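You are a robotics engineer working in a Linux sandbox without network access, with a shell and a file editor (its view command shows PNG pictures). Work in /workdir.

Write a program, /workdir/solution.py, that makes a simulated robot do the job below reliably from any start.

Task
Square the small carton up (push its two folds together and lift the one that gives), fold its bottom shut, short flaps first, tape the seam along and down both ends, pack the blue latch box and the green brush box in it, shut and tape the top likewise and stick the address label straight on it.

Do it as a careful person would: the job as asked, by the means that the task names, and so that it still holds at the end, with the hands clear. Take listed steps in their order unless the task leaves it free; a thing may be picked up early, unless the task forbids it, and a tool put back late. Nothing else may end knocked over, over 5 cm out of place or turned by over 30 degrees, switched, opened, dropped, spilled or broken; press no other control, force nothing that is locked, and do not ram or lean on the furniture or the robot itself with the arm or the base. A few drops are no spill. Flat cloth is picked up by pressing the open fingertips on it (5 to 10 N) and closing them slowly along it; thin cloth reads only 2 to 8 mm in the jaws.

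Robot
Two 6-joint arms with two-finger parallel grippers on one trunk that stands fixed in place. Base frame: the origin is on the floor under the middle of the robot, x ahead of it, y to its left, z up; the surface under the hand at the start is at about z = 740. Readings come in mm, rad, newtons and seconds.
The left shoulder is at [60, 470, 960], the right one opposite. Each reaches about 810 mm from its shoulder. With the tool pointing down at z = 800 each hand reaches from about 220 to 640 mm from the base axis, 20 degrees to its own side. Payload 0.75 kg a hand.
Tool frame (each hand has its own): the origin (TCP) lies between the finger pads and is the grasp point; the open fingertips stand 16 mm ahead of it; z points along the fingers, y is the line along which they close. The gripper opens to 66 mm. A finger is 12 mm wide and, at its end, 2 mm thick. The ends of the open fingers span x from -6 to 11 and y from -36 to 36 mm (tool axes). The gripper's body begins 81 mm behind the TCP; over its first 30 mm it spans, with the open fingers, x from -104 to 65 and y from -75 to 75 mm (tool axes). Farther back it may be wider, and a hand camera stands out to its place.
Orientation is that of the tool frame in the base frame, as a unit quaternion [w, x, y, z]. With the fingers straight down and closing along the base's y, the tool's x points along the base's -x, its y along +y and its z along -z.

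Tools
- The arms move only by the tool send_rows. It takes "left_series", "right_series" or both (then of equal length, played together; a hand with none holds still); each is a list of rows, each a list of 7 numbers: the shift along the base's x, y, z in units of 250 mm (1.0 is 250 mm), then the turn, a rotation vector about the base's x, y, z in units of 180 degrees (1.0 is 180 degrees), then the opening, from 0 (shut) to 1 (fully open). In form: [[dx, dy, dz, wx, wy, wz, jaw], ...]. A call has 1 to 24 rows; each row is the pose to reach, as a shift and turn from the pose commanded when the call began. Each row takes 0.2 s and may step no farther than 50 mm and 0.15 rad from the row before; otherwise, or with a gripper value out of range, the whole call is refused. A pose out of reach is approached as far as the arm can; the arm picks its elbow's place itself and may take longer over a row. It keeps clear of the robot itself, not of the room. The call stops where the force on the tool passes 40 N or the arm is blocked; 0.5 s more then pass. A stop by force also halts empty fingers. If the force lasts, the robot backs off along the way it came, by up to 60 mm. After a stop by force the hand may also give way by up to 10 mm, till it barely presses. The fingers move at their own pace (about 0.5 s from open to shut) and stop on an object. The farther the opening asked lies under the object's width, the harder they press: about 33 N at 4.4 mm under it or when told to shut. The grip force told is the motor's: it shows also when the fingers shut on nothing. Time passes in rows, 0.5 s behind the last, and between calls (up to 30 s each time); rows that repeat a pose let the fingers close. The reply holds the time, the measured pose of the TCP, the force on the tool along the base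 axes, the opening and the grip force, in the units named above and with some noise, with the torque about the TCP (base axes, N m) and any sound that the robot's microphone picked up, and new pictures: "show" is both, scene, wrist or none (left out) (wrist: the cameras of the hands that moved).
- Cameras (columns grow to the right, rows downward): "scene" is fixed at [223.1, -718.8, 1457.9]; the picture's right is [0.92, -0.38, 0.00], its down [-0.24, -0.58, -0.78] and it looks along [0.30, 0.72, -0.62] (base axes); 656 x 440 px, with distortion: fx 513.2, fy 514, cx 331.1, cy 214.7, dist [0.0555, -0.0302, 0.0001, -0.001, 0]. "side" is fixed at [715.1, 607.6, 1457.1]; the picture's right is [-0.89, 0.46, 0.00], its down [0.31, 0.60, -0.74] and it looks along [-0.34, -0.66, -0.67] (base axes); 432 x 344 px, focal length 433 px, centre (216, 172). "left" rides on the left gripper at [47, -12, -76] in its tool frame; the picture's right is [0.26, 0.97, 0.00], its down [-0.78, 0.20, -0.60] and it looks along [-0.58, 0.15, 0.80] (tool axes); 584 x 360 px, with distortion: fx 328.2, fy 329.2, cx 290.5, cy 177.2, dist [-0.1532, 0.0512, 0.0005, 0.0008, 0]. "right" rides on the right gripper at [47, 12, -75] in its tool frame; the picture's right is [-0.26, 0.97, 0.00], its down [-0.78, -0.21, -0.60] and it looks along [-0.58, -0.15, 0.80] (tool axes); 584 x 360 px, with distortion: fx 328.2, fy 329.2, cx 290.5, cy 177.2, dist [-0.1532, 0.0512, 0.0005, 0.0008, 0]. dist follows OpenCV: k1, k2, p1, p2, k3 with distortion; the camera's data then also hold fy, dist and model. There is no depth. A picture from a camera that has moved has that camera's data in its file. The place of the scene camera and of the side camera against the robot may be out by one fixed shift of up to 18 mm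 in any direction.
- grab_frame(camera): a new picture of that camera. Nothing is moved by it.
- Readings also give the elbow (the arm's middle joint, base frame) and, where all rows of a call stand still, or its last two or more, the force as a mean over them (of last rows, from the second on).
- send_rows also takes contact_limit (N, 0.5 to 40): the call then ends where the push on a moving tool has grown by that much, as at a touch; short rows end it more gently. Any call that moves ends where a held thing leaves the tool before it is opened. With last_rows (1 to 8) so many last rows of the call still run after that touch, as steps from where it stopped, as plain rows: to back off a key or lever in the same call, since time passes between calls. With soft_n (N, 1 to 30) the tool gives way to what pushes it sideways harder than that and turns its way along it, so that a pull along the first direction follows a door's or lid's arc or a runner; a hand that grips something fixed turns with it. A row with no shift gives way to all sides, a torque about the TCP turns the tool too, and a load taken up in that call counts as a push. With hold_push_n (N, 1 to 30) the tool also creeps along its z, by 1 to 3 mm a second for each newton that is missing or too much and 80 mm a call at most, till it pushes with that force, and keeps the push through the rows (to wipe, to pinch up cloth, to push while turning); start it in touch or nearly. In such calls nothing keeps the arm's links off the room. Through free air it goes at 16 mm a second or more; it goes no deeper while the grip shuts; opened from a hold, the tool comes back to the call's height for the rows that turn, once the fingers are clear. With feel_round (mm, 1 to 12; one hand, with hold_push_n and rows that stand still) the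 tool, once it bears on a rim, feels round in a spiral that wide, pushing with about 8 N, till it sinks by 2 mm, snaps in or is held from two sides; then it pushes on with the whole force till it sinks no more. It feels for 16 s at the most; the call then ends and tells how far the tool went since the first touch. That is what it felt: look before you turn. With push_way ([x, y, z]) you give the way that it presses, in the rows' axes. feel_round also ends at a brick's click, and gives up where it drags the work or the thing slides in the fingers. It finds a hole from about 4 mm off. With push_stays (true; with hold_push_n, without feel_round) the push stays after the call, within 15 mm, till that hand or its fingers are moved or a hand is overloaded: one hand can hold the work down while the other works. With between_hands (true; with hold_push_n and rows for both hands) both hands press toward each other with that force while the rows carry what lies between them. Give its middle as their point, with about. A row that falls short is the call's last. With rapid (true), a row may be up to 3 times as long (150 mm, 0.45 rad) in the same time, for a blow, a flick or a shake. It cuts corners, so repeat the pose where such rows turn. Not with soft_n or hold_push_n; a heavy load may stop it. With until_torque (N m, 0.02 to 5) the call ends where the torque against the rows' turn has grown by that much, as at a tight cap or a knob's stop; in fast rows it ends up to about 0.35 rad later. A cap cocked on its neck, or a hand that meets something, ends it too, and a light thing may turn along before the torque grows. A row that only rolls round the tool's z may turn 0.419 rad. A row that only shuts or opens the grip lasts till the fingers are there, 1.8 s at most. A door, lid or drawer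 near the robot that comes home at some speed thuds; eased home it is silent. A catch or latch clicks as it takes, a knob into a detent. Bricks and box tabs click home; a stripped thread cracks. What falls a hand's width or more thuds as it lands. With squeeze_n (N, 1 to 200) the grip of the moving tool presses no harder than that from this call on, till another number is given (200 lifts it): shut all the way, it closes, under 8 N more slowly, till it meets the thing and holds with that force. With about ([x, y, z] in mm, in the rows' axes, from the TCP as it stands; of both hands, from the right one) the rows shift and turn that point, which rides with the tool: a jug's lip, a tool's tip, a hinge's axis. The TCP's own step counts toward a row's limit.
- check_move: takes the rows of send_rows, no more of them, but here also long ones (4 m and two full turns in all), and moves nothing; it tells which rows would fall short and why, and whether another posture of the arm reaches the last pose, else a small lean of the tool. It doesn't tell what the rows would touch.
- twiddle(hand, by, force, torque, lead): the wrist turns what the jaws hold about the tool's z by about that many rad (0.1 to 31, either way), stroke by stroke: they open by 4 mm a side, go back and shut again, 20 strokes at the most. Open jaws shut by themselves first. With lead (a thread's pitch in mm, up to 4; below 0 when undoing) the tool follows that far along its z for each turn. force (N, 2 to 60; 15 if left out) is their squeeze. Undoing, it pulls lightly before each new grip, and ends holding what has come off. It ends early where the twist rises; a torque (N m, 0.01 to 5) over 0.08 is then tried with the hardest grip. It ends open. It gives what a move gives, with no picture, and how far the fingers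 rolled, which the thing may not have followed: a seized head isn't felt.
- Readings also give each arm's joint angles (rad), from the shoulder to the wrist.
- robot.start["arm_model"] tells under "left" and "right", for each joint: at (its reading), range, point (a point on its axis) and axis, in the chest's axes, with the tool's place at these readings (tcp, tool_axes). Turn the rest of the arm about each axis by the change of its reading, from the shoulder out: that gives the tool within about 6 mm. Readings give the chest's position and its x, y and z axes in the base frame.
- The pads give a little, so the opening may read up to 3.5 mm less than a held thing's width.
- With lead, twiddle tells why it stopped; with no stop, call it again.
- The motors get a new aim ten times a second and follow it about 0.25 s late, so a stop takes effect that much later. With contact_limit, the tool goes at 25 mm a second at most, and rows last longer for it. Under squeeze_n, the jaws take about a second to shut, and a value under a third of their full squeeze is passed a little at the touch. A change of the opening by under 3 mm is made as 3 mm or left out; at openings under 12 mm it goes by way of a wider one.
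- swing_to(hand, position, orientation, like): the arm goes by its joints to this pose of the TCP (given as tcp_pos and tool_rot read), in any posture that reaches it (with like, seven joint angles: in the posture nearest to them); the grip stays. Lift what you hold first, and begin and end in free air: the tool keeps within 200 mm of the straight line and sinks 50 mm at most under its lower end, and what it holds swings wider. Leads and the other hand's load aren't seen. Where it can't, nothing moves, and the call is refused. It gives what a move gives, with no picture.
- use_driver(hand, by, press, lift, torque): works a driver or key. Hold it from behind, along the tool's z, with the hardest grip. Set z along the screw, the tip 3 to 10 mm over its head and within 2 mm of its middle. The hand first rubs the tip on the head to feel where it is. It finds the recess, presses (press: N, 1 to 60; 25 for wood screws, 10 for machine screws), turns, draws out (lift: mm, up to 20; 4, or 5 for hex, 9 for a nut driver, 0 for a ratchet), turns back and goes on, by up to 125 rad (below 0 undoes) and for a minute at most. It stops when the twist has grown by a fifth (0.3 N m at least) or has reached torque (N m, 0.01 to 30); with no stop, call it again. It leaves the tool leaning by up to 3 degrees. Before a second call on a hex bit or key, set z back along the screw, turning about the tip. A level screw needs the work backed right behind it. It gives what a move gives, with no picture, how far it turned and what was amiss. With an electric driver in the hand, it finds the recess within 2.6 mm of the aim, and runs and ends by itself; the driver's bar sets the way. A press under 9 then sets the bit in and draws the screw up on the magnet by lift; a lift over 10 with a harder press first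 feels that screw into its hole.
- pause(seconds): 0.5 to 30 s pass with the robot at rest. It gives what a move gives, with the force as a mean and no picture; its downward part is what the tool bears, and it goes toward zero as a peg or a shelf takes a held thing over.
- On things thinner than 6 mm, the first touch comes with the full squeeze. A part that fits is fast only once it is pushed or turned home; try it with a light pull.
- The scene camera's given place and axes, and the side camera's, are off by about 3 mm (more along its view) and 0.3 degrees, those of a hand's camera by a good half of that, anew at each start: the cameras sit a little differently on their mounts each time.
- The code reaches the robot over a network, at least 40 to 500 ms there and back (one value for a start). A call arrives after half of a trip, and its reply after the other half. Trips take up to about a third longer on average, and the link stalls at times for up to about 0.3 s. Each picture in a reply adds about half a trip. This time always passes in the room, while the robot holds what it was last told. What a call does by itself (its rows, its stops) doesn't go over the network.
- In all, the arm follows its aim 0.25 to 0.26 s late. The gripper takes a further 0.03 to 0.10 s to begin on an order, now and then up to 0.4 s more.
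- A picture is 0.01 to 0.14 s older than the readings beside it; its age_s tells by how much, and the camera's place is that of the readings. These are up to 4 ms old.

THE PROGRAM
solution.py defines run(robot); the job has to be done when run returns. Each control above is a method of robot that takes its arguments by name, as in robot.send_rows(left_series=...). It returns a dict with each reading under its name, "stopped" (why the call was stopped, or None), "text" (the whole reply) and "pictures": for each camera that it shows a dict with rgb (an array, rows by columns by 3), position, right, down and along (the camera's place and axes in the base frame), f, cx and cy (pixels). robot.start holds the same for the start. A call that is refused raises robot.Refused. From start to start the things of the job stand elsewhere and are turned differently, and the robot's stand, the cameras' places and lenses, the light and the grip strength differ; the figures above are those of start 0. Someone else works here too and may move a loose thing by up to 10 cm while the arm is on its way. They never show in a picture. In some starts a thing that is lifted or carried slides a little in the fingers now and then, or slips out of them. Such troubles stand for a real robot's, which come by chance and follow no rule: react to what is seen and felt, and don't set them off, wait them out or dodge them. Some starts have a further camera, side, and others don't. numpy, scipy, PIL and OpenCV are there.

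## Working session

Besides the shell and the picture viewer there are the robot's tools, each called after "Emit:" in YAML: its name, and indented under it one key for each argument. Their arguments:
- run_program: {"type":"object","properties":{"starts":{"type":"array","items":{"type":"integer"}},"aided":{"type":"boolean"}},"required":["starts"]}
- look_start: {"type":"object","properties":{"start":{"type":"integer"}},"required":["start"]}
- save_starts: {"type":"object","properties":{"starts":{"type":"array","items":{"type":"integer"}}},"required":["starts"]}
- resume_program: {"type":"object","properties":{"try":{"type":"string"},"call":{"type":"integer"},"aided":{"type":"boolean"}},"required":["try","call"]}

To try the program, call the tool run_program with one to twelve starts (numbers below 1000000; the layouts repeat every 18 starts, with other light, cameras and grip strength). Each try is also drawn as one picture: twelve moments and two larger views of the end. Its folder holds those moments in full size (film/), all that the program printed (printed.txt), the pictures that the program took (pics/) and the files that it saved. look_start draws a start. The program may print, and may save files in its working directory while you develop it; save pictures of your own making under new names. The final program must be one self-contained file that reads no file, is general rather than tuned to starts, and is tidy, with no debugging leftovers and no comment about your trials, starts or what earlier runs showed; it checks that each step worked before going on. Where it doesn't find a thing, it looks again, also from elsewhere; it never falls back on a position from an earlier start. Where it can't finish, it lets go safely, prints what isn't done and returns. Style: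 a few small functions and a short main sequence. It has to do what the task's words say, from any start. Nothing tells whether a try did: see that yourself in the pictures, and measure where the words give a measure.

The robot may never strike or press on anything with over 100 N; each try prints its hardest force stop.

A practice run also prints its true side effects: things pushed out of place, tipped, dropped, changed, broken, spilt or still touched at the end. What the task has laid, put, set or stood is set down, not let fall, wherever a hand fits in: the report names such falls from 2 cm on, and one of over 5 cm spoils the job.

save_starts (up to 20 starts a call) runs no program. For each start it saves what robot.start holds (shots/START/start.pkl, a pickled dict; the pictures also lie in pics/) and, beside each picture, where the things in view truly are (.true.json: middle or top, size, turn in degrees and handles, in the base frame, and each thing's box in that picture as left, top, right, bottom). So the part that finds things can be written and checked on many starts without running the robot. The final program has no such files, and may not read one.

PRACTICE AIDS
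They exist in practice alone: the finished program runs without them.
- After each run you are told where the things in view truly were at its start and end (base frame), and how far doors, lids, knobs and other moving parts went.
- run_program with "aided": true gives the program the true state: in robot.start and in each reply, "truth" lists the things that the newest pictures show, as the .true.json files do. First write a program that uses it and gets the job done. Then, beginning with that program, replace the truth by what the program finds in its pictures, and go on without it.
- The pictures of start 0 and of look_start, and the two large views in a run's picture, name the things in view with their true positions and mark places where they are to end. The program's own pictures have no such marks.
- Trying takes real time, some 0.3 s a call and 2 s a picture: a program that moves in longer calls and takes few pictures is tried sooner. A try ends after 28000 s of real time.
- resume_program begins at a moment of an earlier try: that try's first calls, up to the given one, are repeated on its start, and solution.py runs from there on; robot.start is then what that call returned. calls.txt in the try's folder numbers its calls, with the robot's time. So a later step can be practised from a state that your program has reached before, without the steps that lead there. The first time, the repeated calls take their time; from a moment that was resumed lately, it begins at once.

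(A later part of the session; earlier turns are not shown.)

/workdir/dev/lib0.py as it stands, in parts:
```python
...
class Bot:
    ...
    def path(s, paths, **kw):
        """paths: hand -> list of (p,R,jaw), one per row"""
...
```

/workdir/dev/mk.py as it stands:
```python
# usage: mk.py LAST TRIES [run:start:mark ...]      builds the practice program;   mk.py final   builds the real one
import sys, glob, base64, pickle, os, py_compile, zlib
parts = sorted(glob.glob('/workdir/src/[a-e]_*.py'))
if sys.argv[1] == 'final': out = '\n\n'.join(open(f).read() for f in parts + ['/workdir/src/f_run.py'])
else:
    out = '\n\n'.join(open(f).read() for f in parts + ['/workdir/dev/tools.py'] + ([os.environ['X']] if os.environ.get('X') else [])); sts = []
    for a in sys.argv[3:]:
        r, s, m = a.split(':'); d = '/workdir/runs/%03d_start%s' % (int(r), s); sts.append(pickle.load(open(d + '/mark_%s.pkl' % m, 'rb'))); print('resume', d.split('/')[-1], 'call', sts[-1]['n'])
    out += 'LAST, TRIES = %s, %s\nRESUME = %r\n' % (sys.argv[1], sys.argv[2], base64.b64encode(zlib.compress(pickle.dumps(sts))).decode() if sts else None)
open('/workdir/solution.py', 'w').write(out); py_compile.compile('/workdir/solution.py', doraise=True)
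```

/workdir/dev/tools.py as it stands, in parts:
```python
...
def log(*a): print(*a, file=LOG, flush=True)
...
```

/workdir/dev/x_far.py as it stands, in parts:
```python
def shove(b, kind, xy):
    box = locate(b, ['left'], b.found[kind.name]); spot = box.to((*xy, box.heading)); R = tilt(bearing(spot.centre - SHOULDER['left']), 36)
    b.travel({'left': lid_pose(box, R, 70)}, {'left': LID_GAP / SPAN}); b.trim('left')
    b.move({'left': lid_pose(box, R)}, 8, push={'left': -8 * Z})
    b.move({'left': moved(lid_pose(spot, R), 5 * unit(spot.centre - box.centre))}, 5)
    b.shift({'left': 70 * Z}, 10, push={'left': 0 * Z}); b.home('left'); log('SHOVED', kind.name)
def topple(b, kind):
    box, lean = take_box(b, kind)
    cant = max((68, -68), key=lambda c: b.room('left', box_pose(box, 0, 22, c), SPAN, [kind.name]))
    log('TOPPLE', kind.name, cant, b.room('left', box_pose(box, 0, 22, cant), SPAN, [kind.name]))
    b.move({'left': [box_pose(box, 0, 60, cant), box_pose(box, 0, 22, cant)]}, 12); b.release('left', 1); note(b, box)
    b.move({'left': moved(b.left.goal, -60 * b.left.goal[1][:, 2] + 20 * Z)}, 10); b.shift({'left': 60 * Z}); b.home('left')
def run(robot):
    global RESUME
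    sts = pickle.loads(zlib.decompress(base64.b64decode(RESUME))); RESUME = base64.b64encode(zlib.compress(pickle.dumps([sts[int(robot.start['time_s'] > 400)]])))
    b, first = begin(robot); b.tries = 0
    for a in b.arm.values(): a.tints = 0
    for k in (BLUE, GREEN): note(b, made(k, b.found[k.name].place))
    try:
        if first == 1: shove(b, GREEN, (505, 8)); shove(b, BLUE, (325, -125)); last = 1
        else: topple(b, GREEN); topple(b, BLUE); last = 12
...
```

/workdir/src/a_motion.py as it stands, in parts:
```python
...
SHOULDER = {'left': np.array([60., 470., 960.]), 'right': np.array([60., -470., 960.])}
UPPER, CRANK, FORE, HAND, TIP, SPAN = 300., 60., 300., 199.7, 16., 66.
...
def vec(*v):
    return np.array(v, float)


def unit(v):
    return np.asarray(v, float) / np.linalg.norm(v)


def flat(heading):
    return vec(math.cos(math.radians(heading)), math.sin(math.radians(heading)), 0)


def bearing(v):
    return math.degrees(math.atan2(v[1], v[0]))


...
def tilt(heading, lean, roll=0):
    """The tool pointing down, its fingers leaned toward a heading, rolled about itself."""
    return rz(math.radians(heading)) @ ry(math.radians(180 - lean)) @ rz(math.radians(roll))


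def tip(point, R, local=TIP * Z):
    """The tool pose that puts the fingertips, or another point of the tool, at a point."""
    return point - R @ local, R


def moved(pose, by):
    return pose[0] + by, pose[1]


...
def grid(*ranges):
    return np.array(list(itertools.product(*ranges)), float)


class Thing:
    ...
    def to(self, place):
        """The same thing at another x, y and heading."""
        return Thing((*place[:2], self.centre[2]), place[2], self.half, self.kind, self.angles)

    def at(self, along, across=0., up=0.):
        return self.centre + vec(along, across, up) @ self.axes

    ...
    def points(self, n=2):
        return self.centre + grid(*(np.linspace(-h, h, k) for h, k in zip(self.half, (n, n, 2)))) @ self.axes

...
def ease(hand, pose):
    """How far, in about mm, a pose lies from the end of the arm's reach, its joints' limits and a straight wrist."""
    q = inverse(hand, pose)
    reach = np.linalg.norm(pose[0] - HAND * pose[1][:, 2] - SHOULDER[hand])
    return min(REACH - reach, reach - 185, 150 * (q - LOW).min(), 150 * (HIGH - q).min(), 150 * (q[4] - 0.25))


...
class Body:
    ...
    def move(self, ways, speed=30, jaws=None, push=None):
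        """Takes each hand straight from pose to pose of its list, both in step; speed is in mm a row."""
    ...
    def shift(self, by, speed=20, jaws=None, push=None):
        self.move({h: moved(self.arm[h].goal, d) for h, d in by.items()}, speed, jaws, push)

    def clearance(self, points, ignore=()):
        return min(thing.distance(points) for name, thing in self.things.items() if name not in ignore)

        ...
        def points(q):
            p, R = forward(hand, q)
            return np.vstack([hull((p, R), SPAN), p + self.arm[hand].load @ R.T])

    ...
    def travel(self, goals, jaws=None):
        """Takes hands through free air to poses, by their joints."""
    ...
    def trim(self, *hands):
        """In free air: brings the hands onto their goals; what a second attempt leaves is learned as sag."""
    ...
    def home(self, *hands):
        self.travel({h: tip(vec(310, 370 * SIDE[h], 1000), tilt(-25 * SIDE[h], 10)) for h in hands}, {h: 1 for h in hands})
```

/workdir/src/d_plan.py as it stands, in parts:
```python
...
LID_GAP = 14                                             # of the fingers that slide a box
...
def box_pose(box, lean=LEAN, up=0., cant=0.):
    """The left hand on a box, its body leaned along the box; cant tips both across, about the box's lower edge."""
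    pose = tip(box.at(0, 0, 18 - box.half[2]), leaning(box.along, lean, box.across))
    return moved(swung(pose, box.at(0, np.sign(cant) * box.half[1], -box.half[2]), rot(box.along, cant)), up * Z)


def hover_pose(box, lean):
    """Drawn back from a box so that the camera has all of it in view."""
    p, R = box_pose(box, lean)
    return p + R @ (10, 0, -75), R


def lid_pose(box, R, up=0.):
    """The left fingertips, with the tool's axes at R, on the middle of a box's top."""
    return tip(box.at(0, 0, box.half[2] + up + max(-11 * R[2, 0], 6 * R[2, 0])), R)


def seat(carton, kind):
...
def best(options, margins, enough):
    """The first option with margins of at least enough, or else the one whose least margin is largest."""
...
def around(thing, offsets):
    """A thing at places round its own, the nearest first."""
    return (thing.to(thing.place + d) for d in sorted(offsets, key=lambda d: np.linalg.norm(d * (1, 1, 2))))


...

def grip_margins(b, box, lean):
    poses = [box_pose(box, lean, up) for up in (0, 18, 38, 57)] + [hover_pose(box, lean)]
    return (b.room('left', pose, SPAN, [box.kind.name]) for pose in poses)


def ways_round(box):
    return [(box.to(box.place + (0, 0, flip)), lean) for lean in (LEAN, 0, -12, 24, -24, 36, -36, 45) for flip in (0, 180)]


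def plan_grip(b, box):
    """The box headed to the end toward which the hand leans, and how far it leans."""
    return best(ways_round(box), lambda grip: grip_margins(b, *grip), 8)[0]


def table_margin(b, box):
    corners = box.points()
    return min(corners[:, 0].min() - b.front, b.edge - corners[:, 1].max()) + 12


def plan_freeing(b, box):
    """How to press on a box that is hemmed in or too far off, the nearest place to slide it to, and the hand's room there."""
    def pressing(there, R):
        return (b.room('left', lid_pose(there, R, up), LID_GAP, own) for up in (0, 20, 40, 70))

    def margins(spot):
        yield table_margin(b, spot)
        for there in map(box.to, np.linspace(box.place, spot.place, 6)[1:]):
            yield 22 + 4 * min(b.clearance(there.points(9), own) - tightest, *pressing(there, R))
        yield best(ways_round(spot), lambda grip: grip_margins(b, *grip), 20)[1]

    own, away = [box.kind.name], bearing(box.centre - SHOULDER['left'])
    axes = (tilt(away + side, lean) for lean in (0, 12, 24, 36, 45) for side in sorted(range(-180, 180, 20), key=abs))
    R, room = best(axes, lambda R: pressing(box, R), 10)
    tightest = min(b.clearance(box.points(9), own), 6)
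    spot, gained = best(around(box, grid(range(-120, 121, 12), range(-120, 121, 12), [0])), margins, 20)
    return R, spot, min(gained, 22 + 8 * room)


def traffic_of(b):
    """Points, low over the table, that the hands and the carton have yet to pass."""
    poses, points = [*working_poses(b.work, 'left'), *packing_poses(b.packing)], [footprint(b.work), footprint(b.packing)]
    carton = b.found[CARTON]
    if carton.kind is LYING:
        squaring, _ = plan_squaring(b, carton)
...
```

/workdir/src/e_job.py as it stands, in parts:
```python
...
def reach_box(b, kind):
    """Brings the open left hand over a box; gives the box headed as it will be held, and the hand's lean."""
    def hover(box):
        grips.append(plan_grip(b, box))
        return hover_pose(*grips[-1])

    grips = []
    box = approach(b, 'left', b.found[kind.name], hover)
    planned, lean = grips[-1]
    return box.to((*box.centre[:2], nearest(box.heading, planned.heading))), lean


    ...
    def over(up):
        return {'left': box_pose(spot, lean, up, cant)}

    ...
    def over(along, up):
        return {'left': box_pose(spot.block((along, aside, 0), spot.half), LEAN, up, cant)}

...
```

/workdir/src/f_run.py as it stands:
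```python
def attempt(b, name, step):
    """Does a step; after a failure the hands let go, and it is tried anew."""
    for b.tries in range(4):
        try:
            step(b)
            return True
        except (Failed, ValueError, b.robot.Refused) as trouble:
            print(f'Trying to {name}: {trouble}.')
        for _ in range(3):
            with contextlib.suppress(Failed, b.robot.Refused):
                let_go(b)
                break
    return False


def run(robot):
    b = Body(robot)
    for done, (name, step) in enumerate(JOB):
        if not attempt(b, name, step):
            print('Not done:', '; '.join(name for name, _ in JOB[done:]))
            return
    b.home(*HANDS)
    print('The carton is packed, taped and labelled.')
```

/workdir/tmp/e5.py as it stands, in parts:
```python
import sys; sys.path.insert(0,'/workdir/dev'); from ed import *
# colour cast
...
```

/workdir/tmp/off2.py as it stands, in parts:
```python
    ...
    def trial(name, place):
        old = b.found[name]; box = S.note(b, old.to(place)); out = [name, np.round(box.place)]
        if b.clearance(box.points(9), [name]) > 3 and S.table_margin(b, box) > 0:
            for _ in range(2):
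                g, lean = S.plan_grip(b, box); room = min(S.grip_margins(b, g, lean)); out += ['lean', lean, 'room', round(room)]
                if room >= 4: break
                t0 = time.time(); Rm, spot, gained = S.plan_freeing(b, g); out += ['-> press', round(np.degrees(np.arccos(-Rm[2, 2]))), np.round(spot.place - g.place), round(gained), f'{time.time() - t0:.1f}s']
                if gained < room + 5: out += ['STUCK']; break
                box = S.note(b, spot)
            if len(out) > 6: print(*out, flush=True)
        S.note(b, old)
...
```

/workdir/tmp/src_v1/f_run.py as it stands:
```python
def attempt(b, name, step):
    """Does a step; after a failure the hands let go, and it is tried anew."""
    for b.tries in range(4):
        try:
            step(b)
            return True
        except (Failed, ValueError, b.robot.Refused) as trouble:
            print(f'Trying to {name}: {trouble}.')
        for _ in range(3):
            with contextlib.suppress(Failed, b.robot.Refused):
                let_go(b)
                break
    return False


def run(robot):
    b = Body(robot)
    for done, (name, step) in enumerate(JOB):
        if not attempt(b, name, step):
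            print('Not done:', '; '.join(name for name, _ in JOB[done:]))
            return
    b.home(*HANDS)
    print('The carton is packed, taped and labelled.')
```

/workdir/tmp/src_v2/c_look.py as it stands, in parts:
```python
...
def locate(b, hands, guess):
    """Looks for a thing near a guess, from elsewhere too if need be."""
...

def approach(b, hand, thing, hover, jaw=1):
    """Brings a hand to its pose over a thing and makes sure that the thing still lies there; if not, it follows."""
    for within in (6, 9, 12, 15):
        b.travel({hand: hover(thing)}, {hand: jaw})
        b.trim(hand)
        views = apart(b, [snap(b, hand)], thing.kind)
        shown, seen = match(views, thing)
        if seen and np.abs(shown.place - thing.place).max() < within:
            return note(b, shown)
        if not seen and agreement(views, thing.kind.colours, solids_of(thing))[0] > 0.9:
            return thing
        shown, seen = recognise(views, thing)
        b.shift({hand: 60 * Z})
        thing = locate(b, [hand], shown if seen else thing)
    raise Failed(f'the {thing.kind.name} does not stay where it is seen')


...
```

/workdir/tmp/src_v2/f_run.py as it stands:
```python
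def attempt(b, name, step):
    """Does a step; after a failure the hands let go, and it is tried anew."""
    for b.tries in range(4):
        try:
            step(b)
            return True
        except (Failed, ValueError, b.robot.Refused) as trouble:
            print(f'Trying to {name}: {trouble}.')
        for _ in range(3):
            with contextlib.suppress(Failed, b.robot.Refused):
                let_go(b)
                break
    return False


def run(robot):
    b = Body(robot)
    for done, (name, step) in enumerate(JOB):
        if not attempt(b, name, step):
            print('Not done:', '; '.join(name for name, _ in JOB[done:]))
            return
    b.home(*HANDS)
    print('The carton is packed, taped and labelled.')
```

Emit:
resume_program:
  try: "067_start225"
  call: 52
  aided: true

```text
start 225: the program ran to its end; ended at 672 s after 212 calls; force stops 0; side effects: none; picture: runs/069_start225/film.png
truly, at the start (base frame, mm): small carton middle [545.0, -159.0, 742.0], turned -91.0 degrees; blue latch box middle [340.0, -35.0, 760.0], turned -87.0 degrees; small carton inside top [500.0, -158.0, 818.0], turned -91.0 degrees; green brush box middle [430.0, 59.0, 756.0], turned 145.0 degrees; address label middle [579.0, 115.0, 815.0], turned -65.0 degrees; small carton back bottom flap middle [453.0, -307.0, 751.0], turned to 0.0 degrees (shut 90.0, open 0.0); small carton front bottom flap middle [456.0, -157.0, 742.0], turned to 0.0 degrees (shut 90.0, open 0.0); small carton left bottom flap middle [461.0, -122.0, 748.0], turned to 0.0 degrees (shut 90.0, open 0.0); label feeder middle [603.0, 126.0, 777.0], turned -65.0 degrees; small carton right bottom flap middle [456.0, -342.0, 744.0], turned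 to -0.0 degrees (shut 90.0, open 0.0); small carton back wall middle [542.0, -308.0, 751.0], turned to 178.0 degrees (shut 90.0, open 0.0); small carton left wall middle [546.0, -123.0, 748.0], turned to 2.0 degrees (shut 90.0, open 0.0); small carton right wall middle [541.0, -344.0, 744.0], turned to 2.0 degrees (shut 90.0, open 0.0); small carton back top flap middle [631.0, -310.0, 751.0], turned to 0.0 degrees (shut 90.0, open 0.0); small carton left top flap middle [631.0, -125.0, 748.0], turned to 0.0 degrees (shut 90.0, open 0.0); small carton front top flap middle [634.0, -160.0, 742.0], turned to 0.0 degrees (shut 90.0, open 0.0)
truly, at the end (base frame, mm): 
truly, parts that move: small carton back bottom flap turns from 90 (shut) to 0 (open) degrees: 0 at the start, 0 to 0 on the way, 0 at the end; small carton front bottom flap turns from 90 (shut) to 0 (open) degrees: 0 at the start, 0 to 0 on the way, 0 at the end; small carton left bottom flap turns from 90 (shut) to 0 (open) degrees: 0 at the start, 0 to 0 on the way, 0 at the end; small carton right bottom flap turns from 90 (shut) to 0 (open) degrees: -0 at the start, -0 to -0 on the way, -0 at the end; small carton back wall turns from 90 (shut) to 0 (open) degrees: 178 at the start, 178 to 178 on the way, 178 at the end; small carton left wall turns from 90 (shut) to 0 (open) degrees: 2 at the start, 2 to 2 on the way, 2 at the end; small carton right wall turns from 90 (shut) to 0 (open) degrees: 2 at the start, 2 to 2 on the way, 2 at the end; small carton back top flap turns from 90 (shut) to 0 (open) degrees: 0 at the start, 0 to 0 on the way, 0 at the end
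FAILED make room something is in the way to the green box
FAILED make room the blue box is not in the fingers
```

Emit:
resume_program:
  try: "067_start225"
  call: 321
  aided: true

```text
start 225: the program ran to its end; ended at 1142 s after 130 calls; force stops 0; side effects: none; picture: runs/070_start225/film.png
truly, at the start (base frame, mm): small carton middle [545.0, -159.0, 742.0], turned -91.0 degrees; blue latch box middle [340.0, -35.0, 760.0], turned -87.0 degrees; small carton inside top [500.0, -158.0, 818.0], turned -91.0 degrees; green brush box middle [430.0, 59.0, 756.0], turned 145.0 degrees; address label middle [579.0, 115.0, 815.0], turned -65.0 degrees; small carton back bottom flap middle [453.0, -307.0, 751.0], turned to 0.0 degrees (shut 90.0, open 0.0); small carton front bottom flap middle [456.0, -157.0, 742.0], turned to 0.0 degrees (shut 90.0, open 0.0); small carton left bottom flap middle [461.0, -122.0, 748.0], turned to 0.0 degrees (shut 90.0, open 0.0); label feeder middle [603.0, 126.0, 777.0], turned -65.0 degrees; small carton right bottom flap middle [456.0, -342.0, 744.0], turned to -0.0 degrees (shut 90.0, open 0.0); small carton back wall middle [542.0, -308.0, 751.0], turned to 178.0 degrees (shut 90.0, open 0.0); small carton left wall middle [546.0, -123.0, 748.0], turned to 2.0 degrees (shut 90.0, open 0.0); small carton right wall middle [541.0, -344.0, 744.0], turned to 2.0 degrees (shut 90.0, open 0.0); small carton back top flap middle [631.0, -310.0, 751.0], turned to 0.0 degrees (shut 90.0, open 0.0); small carton left top flap middle [631.0, -125.0, 748.0], turned to 0.0 degrees (shut 90.0, open 0.0); small carton front top flap middle [634.0, -160.0, 742.0], turned to 0.0 degrees (shut 90.0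, open 0.0)
truly, at the end (base frame, mm): small carton middle [342.0, -154.0, 792.0], turned 133.0 degrees; blue latch box middle [423.0, -76.0, 767.0], turned -141.0 degrees; small carton inside top [398.0, -101.0, 748.0], turned 133.0 degrees; green brush box middle [370.0, -123.0, 763.0], turned -136.0 degrees; address label middle [579.0, 115.0, 815.0], turned -65.0 degrees; small carton front top flap middle [363.0, -134.0, 868.0], turned to 49.2 degrees (shut 90.0, open 0.0); small carton left top flap middle [446.0, -154.0, 836.0], turned to 95.5 degrees (shut 90.0, open 0.0); small carton left wall middle [473.0, -181.0, 792.0], turned to 88.0 degrees (shut 90.0, open 0.0); small carton back top flap middle [430.0, -64.0, 869.0], turned to 47.1 degrees (shut 90.0, open 0.0); small carton front bottom flap middle [370.0, -128.0, 742.0], turned to 90.0 degrees (shut 90.0, open 0.0); small carton left bottom flap middle [446.0, -154.0, 745.0], turned to 89.7 degrees (shut 90.0, open 0.0); small carton right top flap middle [346.0, -45.0, 836.0], turned to 94.3 degrees (shut 90.0, open 0.0); yellow tape gun middle [503.0, -549.0, 769.0], turned -8.0 degrees; small carton right wall middle [319.0, -18.0, 792.0], turned to 88.0 degrees (shut 90.0, open 0.0); small carton back wall middle [450.0, -45.0, 792.0], turned to 92.0 degrees (shut 90.0, open 0.0); small carton back bottom flap middle [422.0, -71.0, 742.0], turned to 90.0 degrees (shut 90.0, open 0.0)
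truly, parts that move: small carton back bottom flap turns from 90 (shut) to 0 (open) degrees: 0 at the start, -68.2 to 90.4 on the way, 90 at the end; small carton front bottom flap turns from 90 (shut) to 0 (open) degrees: 0 at the start, -66.1 to 90.4 on the way, 90 at the end; small carton left bottom flap turns from 90 (shut) to 0 (open) degrees: 0 at the start, 0 to 163.3 on the way, 89.7 at the end; small carton right bottom flap turns from 90 (shut) to 0 (open) degrees: -0 at the start, -4.9 to 161.9 on the way, 89.7 at the end; small carton back wall turns from 90 (shut) to 0 (open) degrees: 178 at the start, 45 to 178 on the way, 92 at the end; small carton left wall turns from 90 (shut) to 0 (open) degrees: 2 at the start, 2 to 135 on the way, 88 at the end; small carton right wall turns from 90 (shut) to 0 (open) degrees: 2 at the start, 2 to 135 on the way, 88 at the end; small carton back top flap turns from 90 (shut) to 0 (open) degrees: 0 at the start, -66.8 to 87.6 on the way, 47.1 at the end
```

```bash
cd /workdir; cut -c1-150 runs/069_start225/log.txt | sed -E 's/ w[0-9]+ b\[.*//' | grep -v "set_box\|let_go" | head -130; echo; cut -c1-150 runs/070_start225/log.txt | sed -E 's/ w[0-9]+ b\[.*//' | grep -E "TOPPLE|topple|SEE (blue|green)|STEP" | head -40
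```

```text
#54 148s t look:781 L(427 61 890) e(-1 0 -3) F(0 -1 0) g66
   SEE green box guess (428 60 56) -> [428.8  60.1  55.5]  True 0.94 252 ('true', [430.0, 59.0, 756.0], 145.0, 0)
#56 154s t shove:2184 L(428 60 845) e(0 0 -3) F(-1 1 -1) g14
#59 159s m shove:2185 L(428 63 776) e(-1 3 -2) F(-6 7 6) g14
#60 165s m shove:2186 L(507 5 776) e(-2 0 -3) F(1 -2 9) g14
#61 167s m shove:2187 L(508 6 847) e(-1 1 -1) F(1 -2 -1) g14
#62 171s t shove:2187 L(311 370 999) e(1 0 -1) F(4 -2 3) g66
SHOVED green box
#64 177s t look:781 L(339 -33 894) e(0 1 -2) F(2 -3 0) g66
   SEE blue box guess (339 -35 184) -> [338.9 -34.9 183.9]  True 0.97 280 ('true', [340.0, -35.0, 760.0], -87.0, 0)
#67 185s t shove:2184 L(338 -35 854) e(-1 0 -2) F(1 -1 0) g14
#70 191s m shove:2185 L(336 -32 784) e(-3 3 -2) F(-4 6 8) g14
#71 196s m shove:2186 L(330 -125 784) e(6 4 -2) F(2 0 8) g14
#72 198s m shove:2187 L(327 -128 853) e(3 2 -3) F(2 -2 -1) g14
#73 204s t shove:2187 L(311 371 998) e(1 1 -2) F(1 -2 0) g64
SHOVED blue box
STEP make room
#74 211s t approach:855 L(444 80 825) e(1 -1 -4) F(3 -4 0) g64
   SEE green box guess (429 60 55) -> [428.8  60.1  55.5]  False -0.99 0 ('true', [511.0, -1.0, 756.0], 145.0, 0)
   SEE green box guess (429 60 55) -> [428.8  60.1  55.5]  False -0.99 0 ('true', [511.0, -1.0, 756.0], 145.0, 0)
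   SEE green box guess (509 0 55) -> [510.4  -0.2  55.5] [0.] True 0.94 168 ('true', [511.0, -1.0, 756.0], 145.0, 0)
   SEE green box guess (509 10 63) -> [507.8   6.3  57.1] [90.] False 0.88 126 ('true', [511.0, -1.0, 756.0], 145.0, 0)
#79 218s m approach:864 L(445 81 890) e(2 0 1) F(5 -4 0) g64
#81 224s t look:781 L(509 0 892) e(-1 0 0) F(6 -9 2) g64
   SEE green box guess (510 0 55) -> [509.8  -0.2  55.6] [0.] True 0.96 252 ('true', [511.0, -1.0, 756.0], 145.0, 0)
#84 231s t approach:855 L(516 57 848) e(5 -2 29) F(-17 9 4) g64
   SEE green box guess (510 0 56) -> [511.7   2.6  55.6] [0.] True 0.91 168 ('true', [511.0, -1.0, 756.0], 145.0, 0)
#89 243s t free_box:1369 L(508 6 831) e(-3 3 -15) F(-7 6 -2) g14
#93 250s m free_box:1371 L(509 4 774) e(-3 1 -3) F(0 1 10) g14
#94 255s m free_box:1372 L(429 34 756) e(-6 5 -20) F(0 0 -2) g14
#95 257s m free_box:1373 L(436 27 844) e(1 -1 -2) F(3 -4 -1) g14
#96 263s t look:781 L(440 26 890) e(0 -1 -2) F(3 -4 -1) g64
   SEE green box guess (440 27 56) -> [439.7  26.6  55.6] [0.] False -0.98 0 ('true', [490.0, 5.0, 762.0], 137.0, 90)
   SEE green box guess (500 7 48) -> [496.4   2.9  53.4] [0.] True 0.65 140 ('true', [490.0, 5.0, 762.0], 137.0, 90)
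   SEE green box guess (490 7 56) -> [490.8   6.7  52.7] [90.] True 0.89 238 ('true', [490.0, 5.0, 762.0], 137.0, 90)
#99 273s t approach:855 L(500 50 840) e(4 -1 20) F(-10 7 2) g64
   SEE green box guess (491 7 53) -> [490.1   4.3  55.2] [90.] True 0.89 217 ('true', [490.0, 5.0, 762.0], 137.0, 90)
#104 284s t free_box:1369 L(489 6 849) e(-1 2 -10) F(-2 4 -3) g14
#108 291s m free_box:1371 L(488 6 787) e(-1 1 -2) F(-8 9 5) g14
#109 295s m free_box:1372 L(432 48 774) e(-6 4 -16) F(0 0 -1) g14 
#110 297s m free_box:1373 L(437 41 860) e(-1 -2 0) F(5 -5 1) g14 
#111 303s t look:781 L(442 42 897) e(0 1 -1) F(-1 2 -2) g64 
   SEE green box guess (442 40 55) -> [445.   44.5  55.5] [90.] False -0.79 7 ('true', [493.0, 3.0, 762.0], 125.0, 90)
   SEE green box guess (472 20 55) -> [474.   17.8  47.9] [0.] True 0.91 294 ('true', [493.0, 3.0, 762.0], 125.0, 90)
   SEE green box guess (472 20 48) -> [470.5  23.3  47.6] [90.] False 0.85 182 ('true', [493.0, 3.0, 762.0], 125.0, 90)
#114 313s t approach:855 L(483 46 830) e(1 1 2) F(-3 2 1) g64 
   SEE green box guess (474 18 48) -> [476.5  11.1  46.9] [0.] True 0.98 217 ('true', [493.0, 3.0, 762.0], 125.0, 90)
   SEE green box guess (474 18 48) -> [476.5  11.1  46.9] [0.] True 0.98 217 ('true', [493.0, 3.0, 762.0], 125.0, 90)
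#117 316s m approach:864 L(472 53 871) e(-1 1 -14) F(7 -5 -1) g64 
#119 322s t look:781 L(476 11 888) e(0 0 -4) F(4 -5 1) g64 
   SEE green box guess (476 11 47) -> [473.2  17.4  47.8] [0.] True 0.94 252 ('true', [493.0, 3.0, 762.0], 125.0, 90)
#122 329s t approach:855 L(478 47 810) e(-2 3 -17) F(11 -10 -2) g64 
   SEE green box guess (473 17 48) -> [473.3  16.5  48.2] [0.] True 0.97 287 ('true', [493.0, 3.0, 762.0], 125.0, 90)
#127 335s m take_box:1400 L(469 18 807) e(2 -5 15) F(-4 4 1) g64 
FAILED make room something is in the way to the green box
#136 361s t look:781 L(471 18 890) e(-3 1 -2) F(-2 1 -2) g64 
   SEE green box guess (473 17 48) -> [473.7  17.4  48. ] [0.] True 0.94 259 ('true', [493.0, 3.0, 762.0], 125.0, 90)
#139 370s t approach:855 L(483 45 830) e(2 0 2) F(-3 3 0) g64 
   SEE green box guess (474 17 48) -> [473.7  16.6  48.4] [0.] True 0.96 329 ('true', [493.0, 3.0, 762.0], 125.0, 90)
#143 379s t free_box:1369 L(473 17 843) e(0 0 -1) F(4 -3 -1) g14 
#144 382s m free_box:1371 L(472 19 772) e(-2 3 -2) F(-1 3 6) g14
#145 385s m free_box:1372 L(433 33 772) e(0 3 -2) F(2 -2 5) g14
#146 388s m free_box:1373 L(433 31 844) e(0 1 0) F(4 -5 1) g14 
#147 393s t look:781 L(438 30 890) e(0 0 -2) F(6 -6 0) g66 
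   SEE green box guess (438 29 48) -> [441.8  26.1  48. ] [0.] True 0.94 266 ('true', [443.0, 24.0, 756.0], -42.0, 179)
#150 401s t approach:855 L(459 45 830) e(1 0 0) F(-7 9 -1) g66 
   SEE green box guess (442 26 48) -> [442.2  27.   48.3] [0.] True 0.94 210 ('true', [443.0, 24.0, 756.0], -42.0, 179)
#152 403s m take_box:1400 L(442 28 791) e(0 0 -2) F(-1 0 0) g66 
#155 408s m take_box:1403 L(443 26 759) e(1 -1 1) F(-1 2 0) g66 
#156 409s g take_box:1405 L(444 25 762) e(2 -2 4) F(-9 8 -1) g43
#157 411s m take_box:1408 L(442 27 814) e(0 0 -4) F(9 -9 -1) g43
#166 435s t look:781 L(337 -35 894) e(-1 -1 -2) F(1 -1 -1) g66 
   SEE blue box guess (339 -35 184) -> [338.9 -34.9 183.9]  False -0.98 0 ('true', [334.0, -131.0, 760.0], -85.0, 0)
   SEE blue box guess (329 -135 184) -> [ 332.7 -131.3  185.1] [0.] True 0.96 231 ('true', [334.0, -131.0, 760.0], -85.0, 0)
   SEE blue box guess (329 -125 184) -> [ 333.9 -129.3  188.1] [90.] True 0.94 147 ('true', [334.0, -131.0, 760.0], -85.0, 0)
#169 447s t approach:855 L(271 -122 825) e(0 3 -17) F(2 -15 -3) g66 
   SEE blue box guess (333 -131 185) -> [ 328.9 -131.   185. ] [0.] True 0.95 203 ('true', [334.0, -131.0, 760.0], -85.0, 0)
#174 458s t free_box:1369 L(328 -131 853) e(0 0 -2) F(-3 9 -2) g13 
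#175 461s m free_box:1371 L(328 -129 782) e(-1 2 -2) F(-1 2 6) g13 
#176 464s m free_box:1372 L(325 -59 765) e(-4 7 -19) F(-1 3 -2) g13 
#177 467s m free_box:1373 L(329 -68 853) e(0 -2 -1) F(2 -2 -1) g13 
#179 473s t look:781 L(329 -72 895) e(0 -2 -1) F(5 -6 1) g66 
   SEE blue box guess (329 -71 185) -> [331.4 -70.8 185.6] [0.] False -0.43 14 ('true', [334.0, -131.0, 760.0], -85.0, 0)
   SEE blue box guess (329 -111 193) -> [ 332.6 -110.   191.8] [0.] True 0.66 203 ('true', [334.0, -131.0, 760.0], -85.0, 0)
   SEE blue box guess (329 -111 185) -> [ 333.5 -104.6  190.9] [90.] True 0.93 350 ('true', [334.0, -131.0, 760.0], -85.0, 0)
#182 480s t approach:855 L(280 -104 820) e(-1 -1 1) F(0 4 0) g66 
   SEE blue box guess (334 -105 191) -> [ 331.4 -104.6  190.5] [90.] True 0.96 245 ('true', [334.0, -131.0, 760.0], -85.0, 0)
#184 486s t free_box:1369 L(331 -103 859) e(-1 2 -5) F(-4 6 -1) g14 
#187 492s m free_box:1371 L(330 -102 792) e(-1 2 -2) F(-5 10 9) g14 
#188 495s m free_box:1372 L(302 -57 775) e(-2 7 -20) F(1 -2 -2) g14 
#189 498s m free_box:1373 L(306 -65 863) e(1 0 -1) F(1 -3 1) g14 
#190 503s t look:781 L(308 -67 899) e(0 1 -2) F(0 0 0) g64 
   SEE blue box guess (307 -69 191) -> [316.7 -87.4 203.6] [90.] False 0.86 231 ('true', [334.0, -131.0, 760.0], -85.0, 0)
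   SEE blue box guess (327 -89 206) -> [320.9 -91.9 204.2] [0.] True 0.97 406 ('true', [334.0, -131.0, 760.0], -85.0, 0)
   SEE blue box guess (317 -89 206) -> [319.9 -86.1 204.2] [90.] False 0.87 266 ('true', [334.0, -131.0, 760.0], -85.0, 0)
#192 508s t approach:855 L(303 -76 829) e(0 0 -1) F(-4 10 -1) g64 
   SEE blue box guess (321 -92 204) -> [320.2 -91.6 203.4] [0.] True 0.98 154 ('true', [334.0, -131.0, 760.0], -85.0, 0)
#194 510s m take_box:1400 L(313 -75 786) e(0 0 -5) F(4 -8 0) g64 
#198 517s m take_box:1403 L(316 -83 780) e(0 0 2) F(-4 7 -1) g66 
#199 519s g take_box:1405 L(316 -83 779) e(0 0 1) F(4 -11 0) g0 
FAILED make room the blue box is not in the fingers
#208 545s t look:781 L(319 -92 896) e(-1 -1 -1) F(1 0 -1) g66 
   SEE blue box guess (320 -92 203) -> [321.6 -92.8 203.9] [0.] True 0.97 280 ('true', [334.0, -131.0, 760.0], -85.0, 0)
#210 549s t approach:855 L(302 -73 816) e(-1 2 -13) F(6 -13 -1) g66 
   SEE blue box guess (322 -93 204) -> [320.2 -92.4 203.5] [0.] True 0.98 161 ('true', [334.0, -131.0, 760.0], -85.0, 0)
#215 560s t free_box:1369 L(320 -91 846) e(0 1 -6) F(6 -13 0) g14 
#218 566s m free_box:1371 L(320 -91 780) e(0 2 -2) F(2 -5 11) g14 
#219 569s m free_box:1372 L(317 -35 769) e(-3 4 -13) F(0 0 -1) g14 
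#220 572s m free_box:1373 L(321 -41 855) e(1 -2 3) F(2 -6 0) g14 
#221 576s t look:781 L(322 -45 898) e(1 -1 2) F(1 -1 -1) g66 
   SEE blue box guess (320 -44 203) -> [319.4 -62.6 204.3] [0.] True 0.72 133 ('true', [334.0, -131.0, 760.0], -85.0, 0)
   SEE blue box guess (319 -63 204) -> [321.9 -68.1 204.9] [0.] True 0.70 287 ('true', [334.0, -131.0, 760.0], -85.0, 0)
#223 580s t approach:855 L(313 -72 834) e(0 -1 1) F(-4 9 -1) g66 
   SEE blue box guess (322 -68 205) -> [327.  -60.8 209.2] [0.] False 0.75 105 ('true', [334.0, -131.0, 760.0], -85.0, 0)
   SEE blue box guess (322 -68 205) -> [327.  -60.8 209.2] [0.] False 0.75 105 ('true', [334.0, -131.0, 760.0], -85.0, 0)
   SEE blue box guess (332 -58 205) -> [326.6 -57.4 204.5] [0.] True 0.75 147 ('true', [334.0, -131.0, 760.0], -85.0, 0)
   SEE blue box guess (332 -58 205) -> [321.6 -64.3 204.4] [90.] True 0.97 224 ('true', [334.0, -131.0, 760.0], -85.0, 0)
#225 582s m approach:864 L(307 -61 883) e(0 0 -7) F(-2 5 -4) g66 
#226 585s t look:781 L(322 -64 894) e(-1 0 -7) F(3 -4 0) g66 
   SEE blue box guess (322 -64 204) -> [322.2 -63.9 204.5] [90.] True 0.95 252 ('true', [334.0, -131.0, 760.0], -85.0, 0)
#228 589s t approach:855 L(313 -68 824) e(0 0 -9) F(5 -13 0) g66 
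   SEE blue box guess (322 -64 205) -> [321.1 -64.4 204.5] [90.] True 0.98 196 ('true', [334.0, -131.0, 760.0], -85.0, 0)
#233 598s t free_box:1369 L(321 -64 861) e(0 1 -1) F(-3 7 -2) g14 
#234 601s m free_box:1371 L(321 -62 790) e(0 2 -2) F(-1 4 11) g14 
#235 604s m free_box:1372 L(314 -39 790) e(-7 -3 -2) F(-5 5 4) g14 
#236 606s m free_box:1373 L(321 -36 860) e(0 -1 -2) F(0 1 -1) g14 
#237 611s t look:781 L(322 -40 899) e(1 0 -2) F(2 0 -1) g66 
   SEE blue box guess (321 -40 205) -> [316.1 -42.6 204.2] [90.] False -0.31 14 ('true', [334.0, -131.0, 760.0], -85.0, 0)
   SEE blue box guess (331 -70 205) -> [327.7 -74.1 203.7] [0.] True 0.69 210 ('true', [334.0, -131.0, 760.0], -85.0, 0)
   SEE blue box guess (331 -70 205) -> [327.9 -69.  203.2] [90.] True 0.95 350 ('true', [334.0, -131.0, 760.0], -85.0, 0)

   SEE green box guess (468 200 60) -> [467.5 200.4  60.3]  True 0.96 231 ('true', [469.0, 198.0, 756.0], 149.0, 0)
TOPPLE green box -68 0.005641745027219258
#332 868s m topple:2192 L(447 213 804) e(6 -3 13) F(-4 3 16) g43
#333 871s g topple:2192 L(451 212 815) e(10 -3 25) F(-4 4 13) g64
#334 873s m topple:2193 L(392 244 828) e(-1 1 -4) F(1 1 -4) g66
#335 875s m topple:2193 L(392 242 890) e(0 -1 -2) F(0 0 1) g66
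#336 880s t topple:2193 L(309 370 999) e(-1 0 -1) F(2 0 2) g66
   SEE blue box guess (333 215 180) -> [333.  213.6 179.8]  False 0.20 0 ('true', [310.0, 229.0, 760.0], -88.0, 0)
   SEE blue box guess (333 215 180) -> [333.  213.6 179.8]  False 0.20 0 ('true', [310.0, 229.0, 760.0], -88.0, 0)
   SEE blue box guess (303 235 173) -> [307.6 228.7 181.5] [0.] True 0.98 238 ('true', [310.0, 229.0, 760.0], -88.0, 0)
   SEE blue box guess (303 225 180) -> [298.9 223.5 181.5] [90.] False 0.97 133 ('true', [310.0, 229.0, 760.0], -88.0, 0)
   SEE blue box guess (308 229 181) -> [308.5 229.8 182.5] [0.] True 0.97 238 ('true', [310.0, 229.0, 760.0], -88.0, 0)
   SEE blue box guess (308 230 182) -> [307.3 228.6 181.9] [0.] True 0.99 252 ('true', [310.0, 229.0, 760.0], -88.0, 0)
TOPPLE blue box 68 28.72056551449043
#353 916s m topple:2192 L(308 261 791) e(2 0 -1) F(-1 0 0) g48
#354 917s g topple:2192 L(308 261 791) e(2 0 -1) F(-1 0 0) g66
#355 920s m topple:2193 L(304 317 832) e(0 1 -3) F(0 1 -2) g66
#356 922s m topple:2193 L(303 316 892) e(-1 0 -2) F(-3 -1 -2) g66
#357 926s t topple:2193 L(309 370 1001) e(-1 0 1) F(2 -1 1) g66
STEP pack the blue box
   SEE blue box guess (307 229 182) -> [307.3 228.6 181.9] [0.] False -0.96 0 ('true', [315.0, 176.0, 760.0], -94.0, 0)
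   SEE blue box guess (307 229 182) -> [307.3 228.6 181.9] [0.] False -0.96 0 ('true', [315.0, 176.0, 760.0], -94.0, 0)
   SEE blue box guess (297 179 174) -> [312.9 174.9 177. ] [0.] True 0.93 154 ('true', [315.0, 176.0, 760.0], -94.0, 0)
   SEE blue box guess (337 179 174) -> [332.3 178.7 175.8] [90.] False 0.67 112 ('true', [315.0, 176.0, 760.0], -94.0, 0)
   SEE blue box guess (313 175 177) -> [313.9 175.4 176.4] [0.] True 0.97 217 ('true', [315.0, 176.0, 760.0], -94.0, 0)
   SEE blue box guess (314 175 176) -> [312.4 174.8 176.2] [0.] True 0.98 238 ('true', [315.0, 176.0, 760.0], -94.0, 0)
   SEE blue box guess (383 -9 135) -> [382.6 -14.4 135.2]  True 0.97 231 ('true', [383.0, -14.0, 767.0], -136.0, 0)
STEP pack the green box
   SEE green box guess (468 200 60) -> [473.4 203.4  58.7]  True 0.97 210 ('true', [475.0, 200.0, 756.0], 148.0, 0)
   SEE green box guess (334 -58 135) -> [335.5 -57.9 134.7]  True 0.95 266 ('true', [336.0, -58.0, 763.0], -135.0, 0)
STEP fold the top shut
```

```bash
cd /workdir; cat > tmp/e6.py <<'E'
import sys; sys.path.insert(0,'/workdir/dev'); from ed import *
fn(D, 'lid_pose', '''
def lid_pose(box, R, up=0.):
    """The lowest edge of the left fingertips, with the tool's axes at R, on the middle of a box's top."""
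    return tip(box.at(0, 0, box.half[2] + up), R, vec(np.interp(R[2, 0], (-0.1, 0.1), (11, -6)), 0, TIP))
''')
fn(D, 'grip_margins', '''
def grip_margins(b, box, lean):
    poses = [box_pose(box, lean, up) for up in (0, 18, 38, 57)] + [hover_pose(box, lean)]
    return (min(b.room('left', pose, SPAN, [box.kind.name]), ease('left', pose) - 4) for pose in poses)
''')
fn(D, 'plan_freeing', '''
def plan_freeing(b, box):
    """The poses between which the left hand slides a box to where it can be gripped, that place, and the hand's room there."""
    def pressing(there, R, back=0):
        poses = [moved(lid_pose(there, R, up), back) for up in (0, 20, 40, 70)]
        return (min(b.room('left', pose, LID_GAP, own), ease('left', pose) - 16) for pose in poses)

    def behind(spot):
        """Pressed on any farther forward, the box would roll over."""
        return -11 * flat(bearing(spot.centre - box.centre))

    def margins(spot):
        yield table_margin(b, spot)
        for there in map(box.to, np.linspace(box.place, spot.place, 6)):
            yield 22 + 4 * min(b.clearance(there.points(9), own) - tightest, *pressing(there, R, behind(spot)))
        yield best(ways_round(spot), lambda grip: grip_margins(b, *grip), 20)[1]

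    own, away = [box.kind.name], bearing(box.centre - SHOULDER['left'])
    axes = (tilt(away + side, lean) for lean in (0, 12, 24, 36, 45) for side in sorted(range(-180, 180, 20), key=abs))
    R, _ = best(axes, lambda R: pressing(box, R), 12)
    tightest = min(b.clearance(box.points(9), own), 6)
    spot, room = best(around(box, grid(range(-120, 121, 12), range(-120, 121, 12), [0])), margins, 20)
    return moved(lid_pose(box, R), behind(spot)), moved(lid_pose(spot, R), behind(spot) / 2), spot, room
''')
fn(E_, 'free_box', '''
def free_box(b, box):
    """Slides a box that is hemmed in or too far off under the left fingertips; gives it as it then lies."""
    for _ in range(3):
        room = min(grip_margins(b, *plan_grip(b, box)))
        if room > 4 + 3 * b.tries:
            break
        start, end, spot, gained = plan_freeing(b, box)
        if gained < room + 5:
            break
        b.travel({'left': moved(start, 70 * Z)}, {'left': LID_GAP / SPAN})
        b.trim('left')
        b.move({'left': start}, 8, push={'left': -8 * Z})
        b.move({'left': end}, 5)
        b.shift({'left': 70 * Z}, 10, push={'left': 0 * Z})
        box = locate(b, ['left'], spot)
    return box
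''')
sub(E_, "approach(b, 'left', b.found[kind.name], hover)", "approach(b, 'left', b.found[kind.name], hover, ready=free_box)")
sub(E_, """    for _ in range(2):
        room = min(grip_margins(b, box, lean))
        if room < 4 + 3 * b.tries and free_box(b, box, room):
            box, lean = reach_box(b, kind)
""", "")
sub(C, "def approach(b, hand, thing, hover, jaw=1):", "def approach(b, hand, thing, hover, jaw=1, ready=note):")
sub(C, """    for within in (6, 9, 12, 15):
        b.travel""", """    for within in (6, 9, 12, 15):
        thing = ready(b, thing)
        b.travel""")
E
python3 tmp/e6.py; grep -n "approach(" src/*.py; cut -c1-150 runs/069_start225/log.txt | sed -E 's/ w[0-9]+ b\[.*//' | tail -22
```

```text
src/c_look.py:103:def approach(b, hand, thing, hover, jaw=1, ready=note):
src/e_job.py:28:    box = approach(b, 'left', b.found[kind.name], hover, ready=free_box)
src/e_job.py:401:    arm, gun = b.right, approach(b, 'right', b.found[GUN.name], lambda gun: rest_pose(gun, 140, 90))
src/e_job.py:634:    label = approach(b, hand, b.found[LABEL.name], lambda label: peel_pose(label, pitch, -45, 60), 0.7)
#234 601s m free_box:1371 L(321 -62 790) e(0 2 -2) F(-1 4 11) g14 
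#235 604s m free_box:1372 L(314 -39 790) e(-7 -3 -2) F(-5 5 4) g14 
#236 606s m free_box:1373 L(321 -36 860) e(0 -1 -2) F(0 1 -1) g14 
#237 611s t look:781 L(322 -40 899) e(1 0 -2) F(2 0 -1) g66 
   SEE blue box guess (321 -40 205) -> [316.1 -42.6 204.2] [90.] False -0.31 14 ('true', [334.0, -131.0, 760.0], -85.0, 0)
   SEE blue box guess (331 -70 205) -> [327.7 -74.1 203.7] [0.] True 0.69 210 ('true', [334.0, -131.0, 760.0], -85.0, 0)
   SEE blue box guess (331 -70 205) -> [327.9 -69.  203.2] [90.] True 0.95 350 ('true', [334.0, -131.0, 760.0], -85.0, 0)
#240 620s t approach:855 L(321 -66 828) e(0 1 -4) F(-3 6 -1) g66 
   SEE blue box guess (328 -69 203) -> [327.3 -68.5 203.7] [90.] True 0.97 189 ('true', [334.0, -131.0, 760.0], -85.0, 0)
#245 626s m take_box:1400 L(328 -71 798) e(0 -3 5) F(3 -8 -1) g66 
#249 632s m take_box:1403 L(329 -73 764) e(1 -2 1) F(-3 6 -1) g66 
#250 634s g take_box:1405 L(329 -74 767) e(1 -3 3) F(-4 8 0) g38 
#251 636s m take_box:1408 L(328 -70 820) e(1 -1 -3) F(4 -12 -2) g38 
#253 649s t set_box:1418 L(330 230 826) e(-3 0 -2) F(0 -1 -2) g38 
#254 650s m set_box:1419 L(330 230 800) e(-3 0 0) F(-2 2 -2) g38 
#257 654s m set_box:1421 L(332 231 769) e(-1 1 -1) F(-2 1 -3) g38 
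#258 656s m set_box:1422 L(335 229 766) e(2 -1 9) F(-4 6 11) g39 
#259 658s g set_box:1424 L(335 228 763) e(2 -2 6) F(-2 2 2) g46 
#260 660s m set_box:1425 L(334 228 783) e(1 -2 0) F(2 -3 -2) g46 
#261 662s m set_box:1426 L(333 229 827) e(0 -1 -1) F(2 0 -2) g46 
#263 670s t make_room:1441 L(309 370 997) e(-1 0 -3) F(2 0 -1) g64 
#264 671s t run:2208 L(309 370 997) e(-1 0 -3) F(1 0 -1) g64 R(310 -370 999) e(0 0 -1) F(0 0 -1) g66 
```

```bash
cd /workdir; cat > tmp/e7.py <<'E'
import sys; sys.path.insert(0,'/workdir/dev'); from ed import *
sub(C, "ready=note):", "ready=lambda b, thing: thing):")
sub(C, '''    """Brings a hand to its pose over a thing and makes sure''', '''    """Gets a thing ready, brings a hand to its pose over it and makes sure''')
sub(C, "makes sure that the thing still lies there; if not, it follows.", "makes sure that it still lies there; if not, it follows.")
sub(D, "    def pressing(there, R, back=0):", "    def pressing(there, R, back):")
sub(D, "ease('left', pose) - 16) for pose", "ease('left', pose) - 4) for pose")
sub(D, "lambda R: pressing(box, R), 12)", "lambda R: pressing(box, R, 11 * flat(away)), 12)")
fn('/workdir/dev/x_far.py', 'topple', '''
def topple(b, kind):
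    for _ in range(3):
        box = locate(b, ['left'], b.found[kind.name])
        if len(box.angles) and box.angles[0] > 45: break
        way = max((box.across, -box.across), key=lambda w: min(b.clearance(box.to(box.place + 45 * w).points(5), [kind.name]), table_margin(b, box.to(box.place + 45 * w))))
        R = max((tilt(bearing(box.across) + s, 0) for s in (0, 180)), key=lambda R: ease('left', lid_pose(box, R)))
        start = moved(lid_pose(box, R), 9 * way)
        b.travel({'left': moved(start, 70 * Z)}, {'left': 4 / SPAN}); b.trim('left')
        b.move({'left': start}, 8, push={'left': -10 * Z})
        b.move({'left': [moved(start, 25 * way + 2 * Z), moved(start, 55 * way + 8 * Z)]}, 5)
        b.shift({'left': 70 * Z}, 10, push={'left': 0 * Z}); log('TOPPLE', kind.name)
    b.home('left')
''')
sub('/workdir/dev/x_far.py', "R = tilt(bearing(spot.centre - SHOULDER['left']), 36)", "R = tilt(bearing(spot.centre - SHOULDER['left']), 36); back = -11 * unit(spot.centre - box.centre)")
sub('/workdir/dev/x_far.py', "b.move({'left': lid_pose(box, R)}, 8,", "b.move({'left': moved(lid_pose(box, R), back)}, 8,")
sub('/workdir/dev/x_far.py', "5 * unit(spot.centre - box.centre))}, 5)", "back / 2)}, 5)")
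E
python3 tmp/e7.py; X=dev/x_far.py python3 dev/mk.py 15 4 67:225:1 67:225:10
```

```text
resume 067_start225 call 52
resume 067_start225 call 321
```

Emit:
resume_program:
  try: "067_start225"
  call: 52
  aided: true

```text
start 225: the program ran to its end; ended at 154 s after 5 calls; force stops 0; side effects: none; picture: runs/071_start225/film.png
truly, at the start (base frame, mm): small carton middle [545.0, -159.0, 742.0], turned -91.0 degrees; blue latch box middle [340.0, -35.0, 760.0], turned -87.0 degrees; small carton inside top [500.0, -158.0, 818.0], turned -91.0 degrees; green brush box middle [430.0, 59.0, 756.0], turned 145.0 degrees; address label middle [579.0, 115.0, 815.0], turned -65.0 degrees; small carton back bottom flap middle [453.0, -307.0, 751.0], turned to 0.0 degrees (shut 90.0, open 0.0); small carton front bottom flap middle [456.0, -157.0, 742.0], turned to 0.0 degrees (shut 90.0, open 0.0); small carton left bottom flap middle [461.0, -122.0, 748.0], turned to 0.0 degrees (shut 90.0, open 0.0); label feeder middle [603.0, 126.0, 777.0], turned -65.0 degrees; small carton right bottom flap middle [456.0, -342.0, 744.0], turned to -0.0 degrees (shut 90.0, open 0.0); small carton back wall middle [542.0, -308.0, 751.0], turned to 178.0 degrees (shut 90.0, open 0.0); small carton left wall middle [546.0, -123.0, 748.0], turned to 2.0 degrees (shut 90.0, open 0.0); small carton right wall middle [541.0, -344.0, 744.0], turned to 2.0 degrees (shut 90.0, open 0.0); small carton back top flap middle [631.0, -310.0, 751.0], turned to 0.0 degrees (shut 90.0, open 0.0); small carton left top flap middle [631.0, -125.0, 748.0], turned to 0.0 degrees (shut 90.0, open 0.0); small carton front top flap middle [634.0, -160.0, 742.0],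 turned to 0.0 degrees (shut 90.0, open 0.0)
truly, at the end (base frame, mm): small carton middle [545.0, -159.0, 742.0], turned -91.0 degrees; blue latch box middle [340.0, -35.0, 760.0], turned -87.0 degrees; small carton inside top [500.0, -158.0, 818.0], turned -91.0 degrees; green brush box middle [430.0, 59.0, 756.0], turned 145.0 degrees; address label middle [579.0, 115.0, 815.0], turned -65.0 degrees; label feeder middle [603.0, 126.0, 777.0], turned -65.0 degrees; small carton left bottom flap middle [461.0, -122.0, 748.0], turned to 0.0 degrees (shut 90.0, open 0.0); small carton left wall middle [546.0, -123.0, 748.0], turned to 2.0 degrees (shut 90.0, open 0.0); small carton front bottom flap middle [456.0, -157.0, 742.0], turned to 0.0 degrees (shut 90.0, open 0.0); small carton left top flap middle [631.0, -125.0, 748.0], turned to 0.0 degrees (shut 90.0, open 0.0); small carton back bottom flap middle [453.0, -307.0, 751.0], turned to 0.0 degrees (shut 90.0, open 0.0); small carton right bottom flap middle [456.0, -342.0, 744.0], turned to -0.0 degrees (shut 90.0, open 0.0); small carton front top flap middle [634.0, -160.0, 742.0], turned to 0.0 degrees (shut 90.0, open 0.0); small carton back wall middle [542.0, -308.0, 751.0], turned to 178.0 degrees (shut 90.0, open 0.0); small carton right wall middle [541.0, -344.0, 744.0], turned to 2.0 degrees (shut 90.0, open 0.0); yellow tape gun middle [498.0, -548.0, 769.0], turned -8.0 degrees
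truly, parts that move: small carton back bottom flap turns from 90 (shut) to 0 (open) degrees: 0 at the start, 0 to 0 on the way, 0 at the end; small carton front bottom flap turns from 90 (shut) to 0 (open) degrees: 0 at the start, 0 to 0 on the way, 0 at the end; small carton left bottom flap turns from 90 (shut) to 0 (open) degrees: 0 at the start, 0 to 0 on the way, 0 at the end; small carton right bottom flap turns from 90 (shut) to 0 (open) degrees: -0 at the start, -0 to -0 on the way, -0 at the end; small carton back wall turns from 90 (shut) to 0 (open) degrees: 178 at the start, 178 to 178 on the way, 178 at the end; small carton left wall turns from 90 (shut) to 0 (open) degrees: 2 at the start, 2 to 2 on the way, 2 at the end; small carton right wall turns from 90 (shut) to 0 (open) degrees: 2 at the start, 2 to 2 on the way, 2 at the end; small carton back top flap turns from 90 (shut) to 0 (open) degrees: 0 at the start, 0 to 0 on the way, 0 at the end
```

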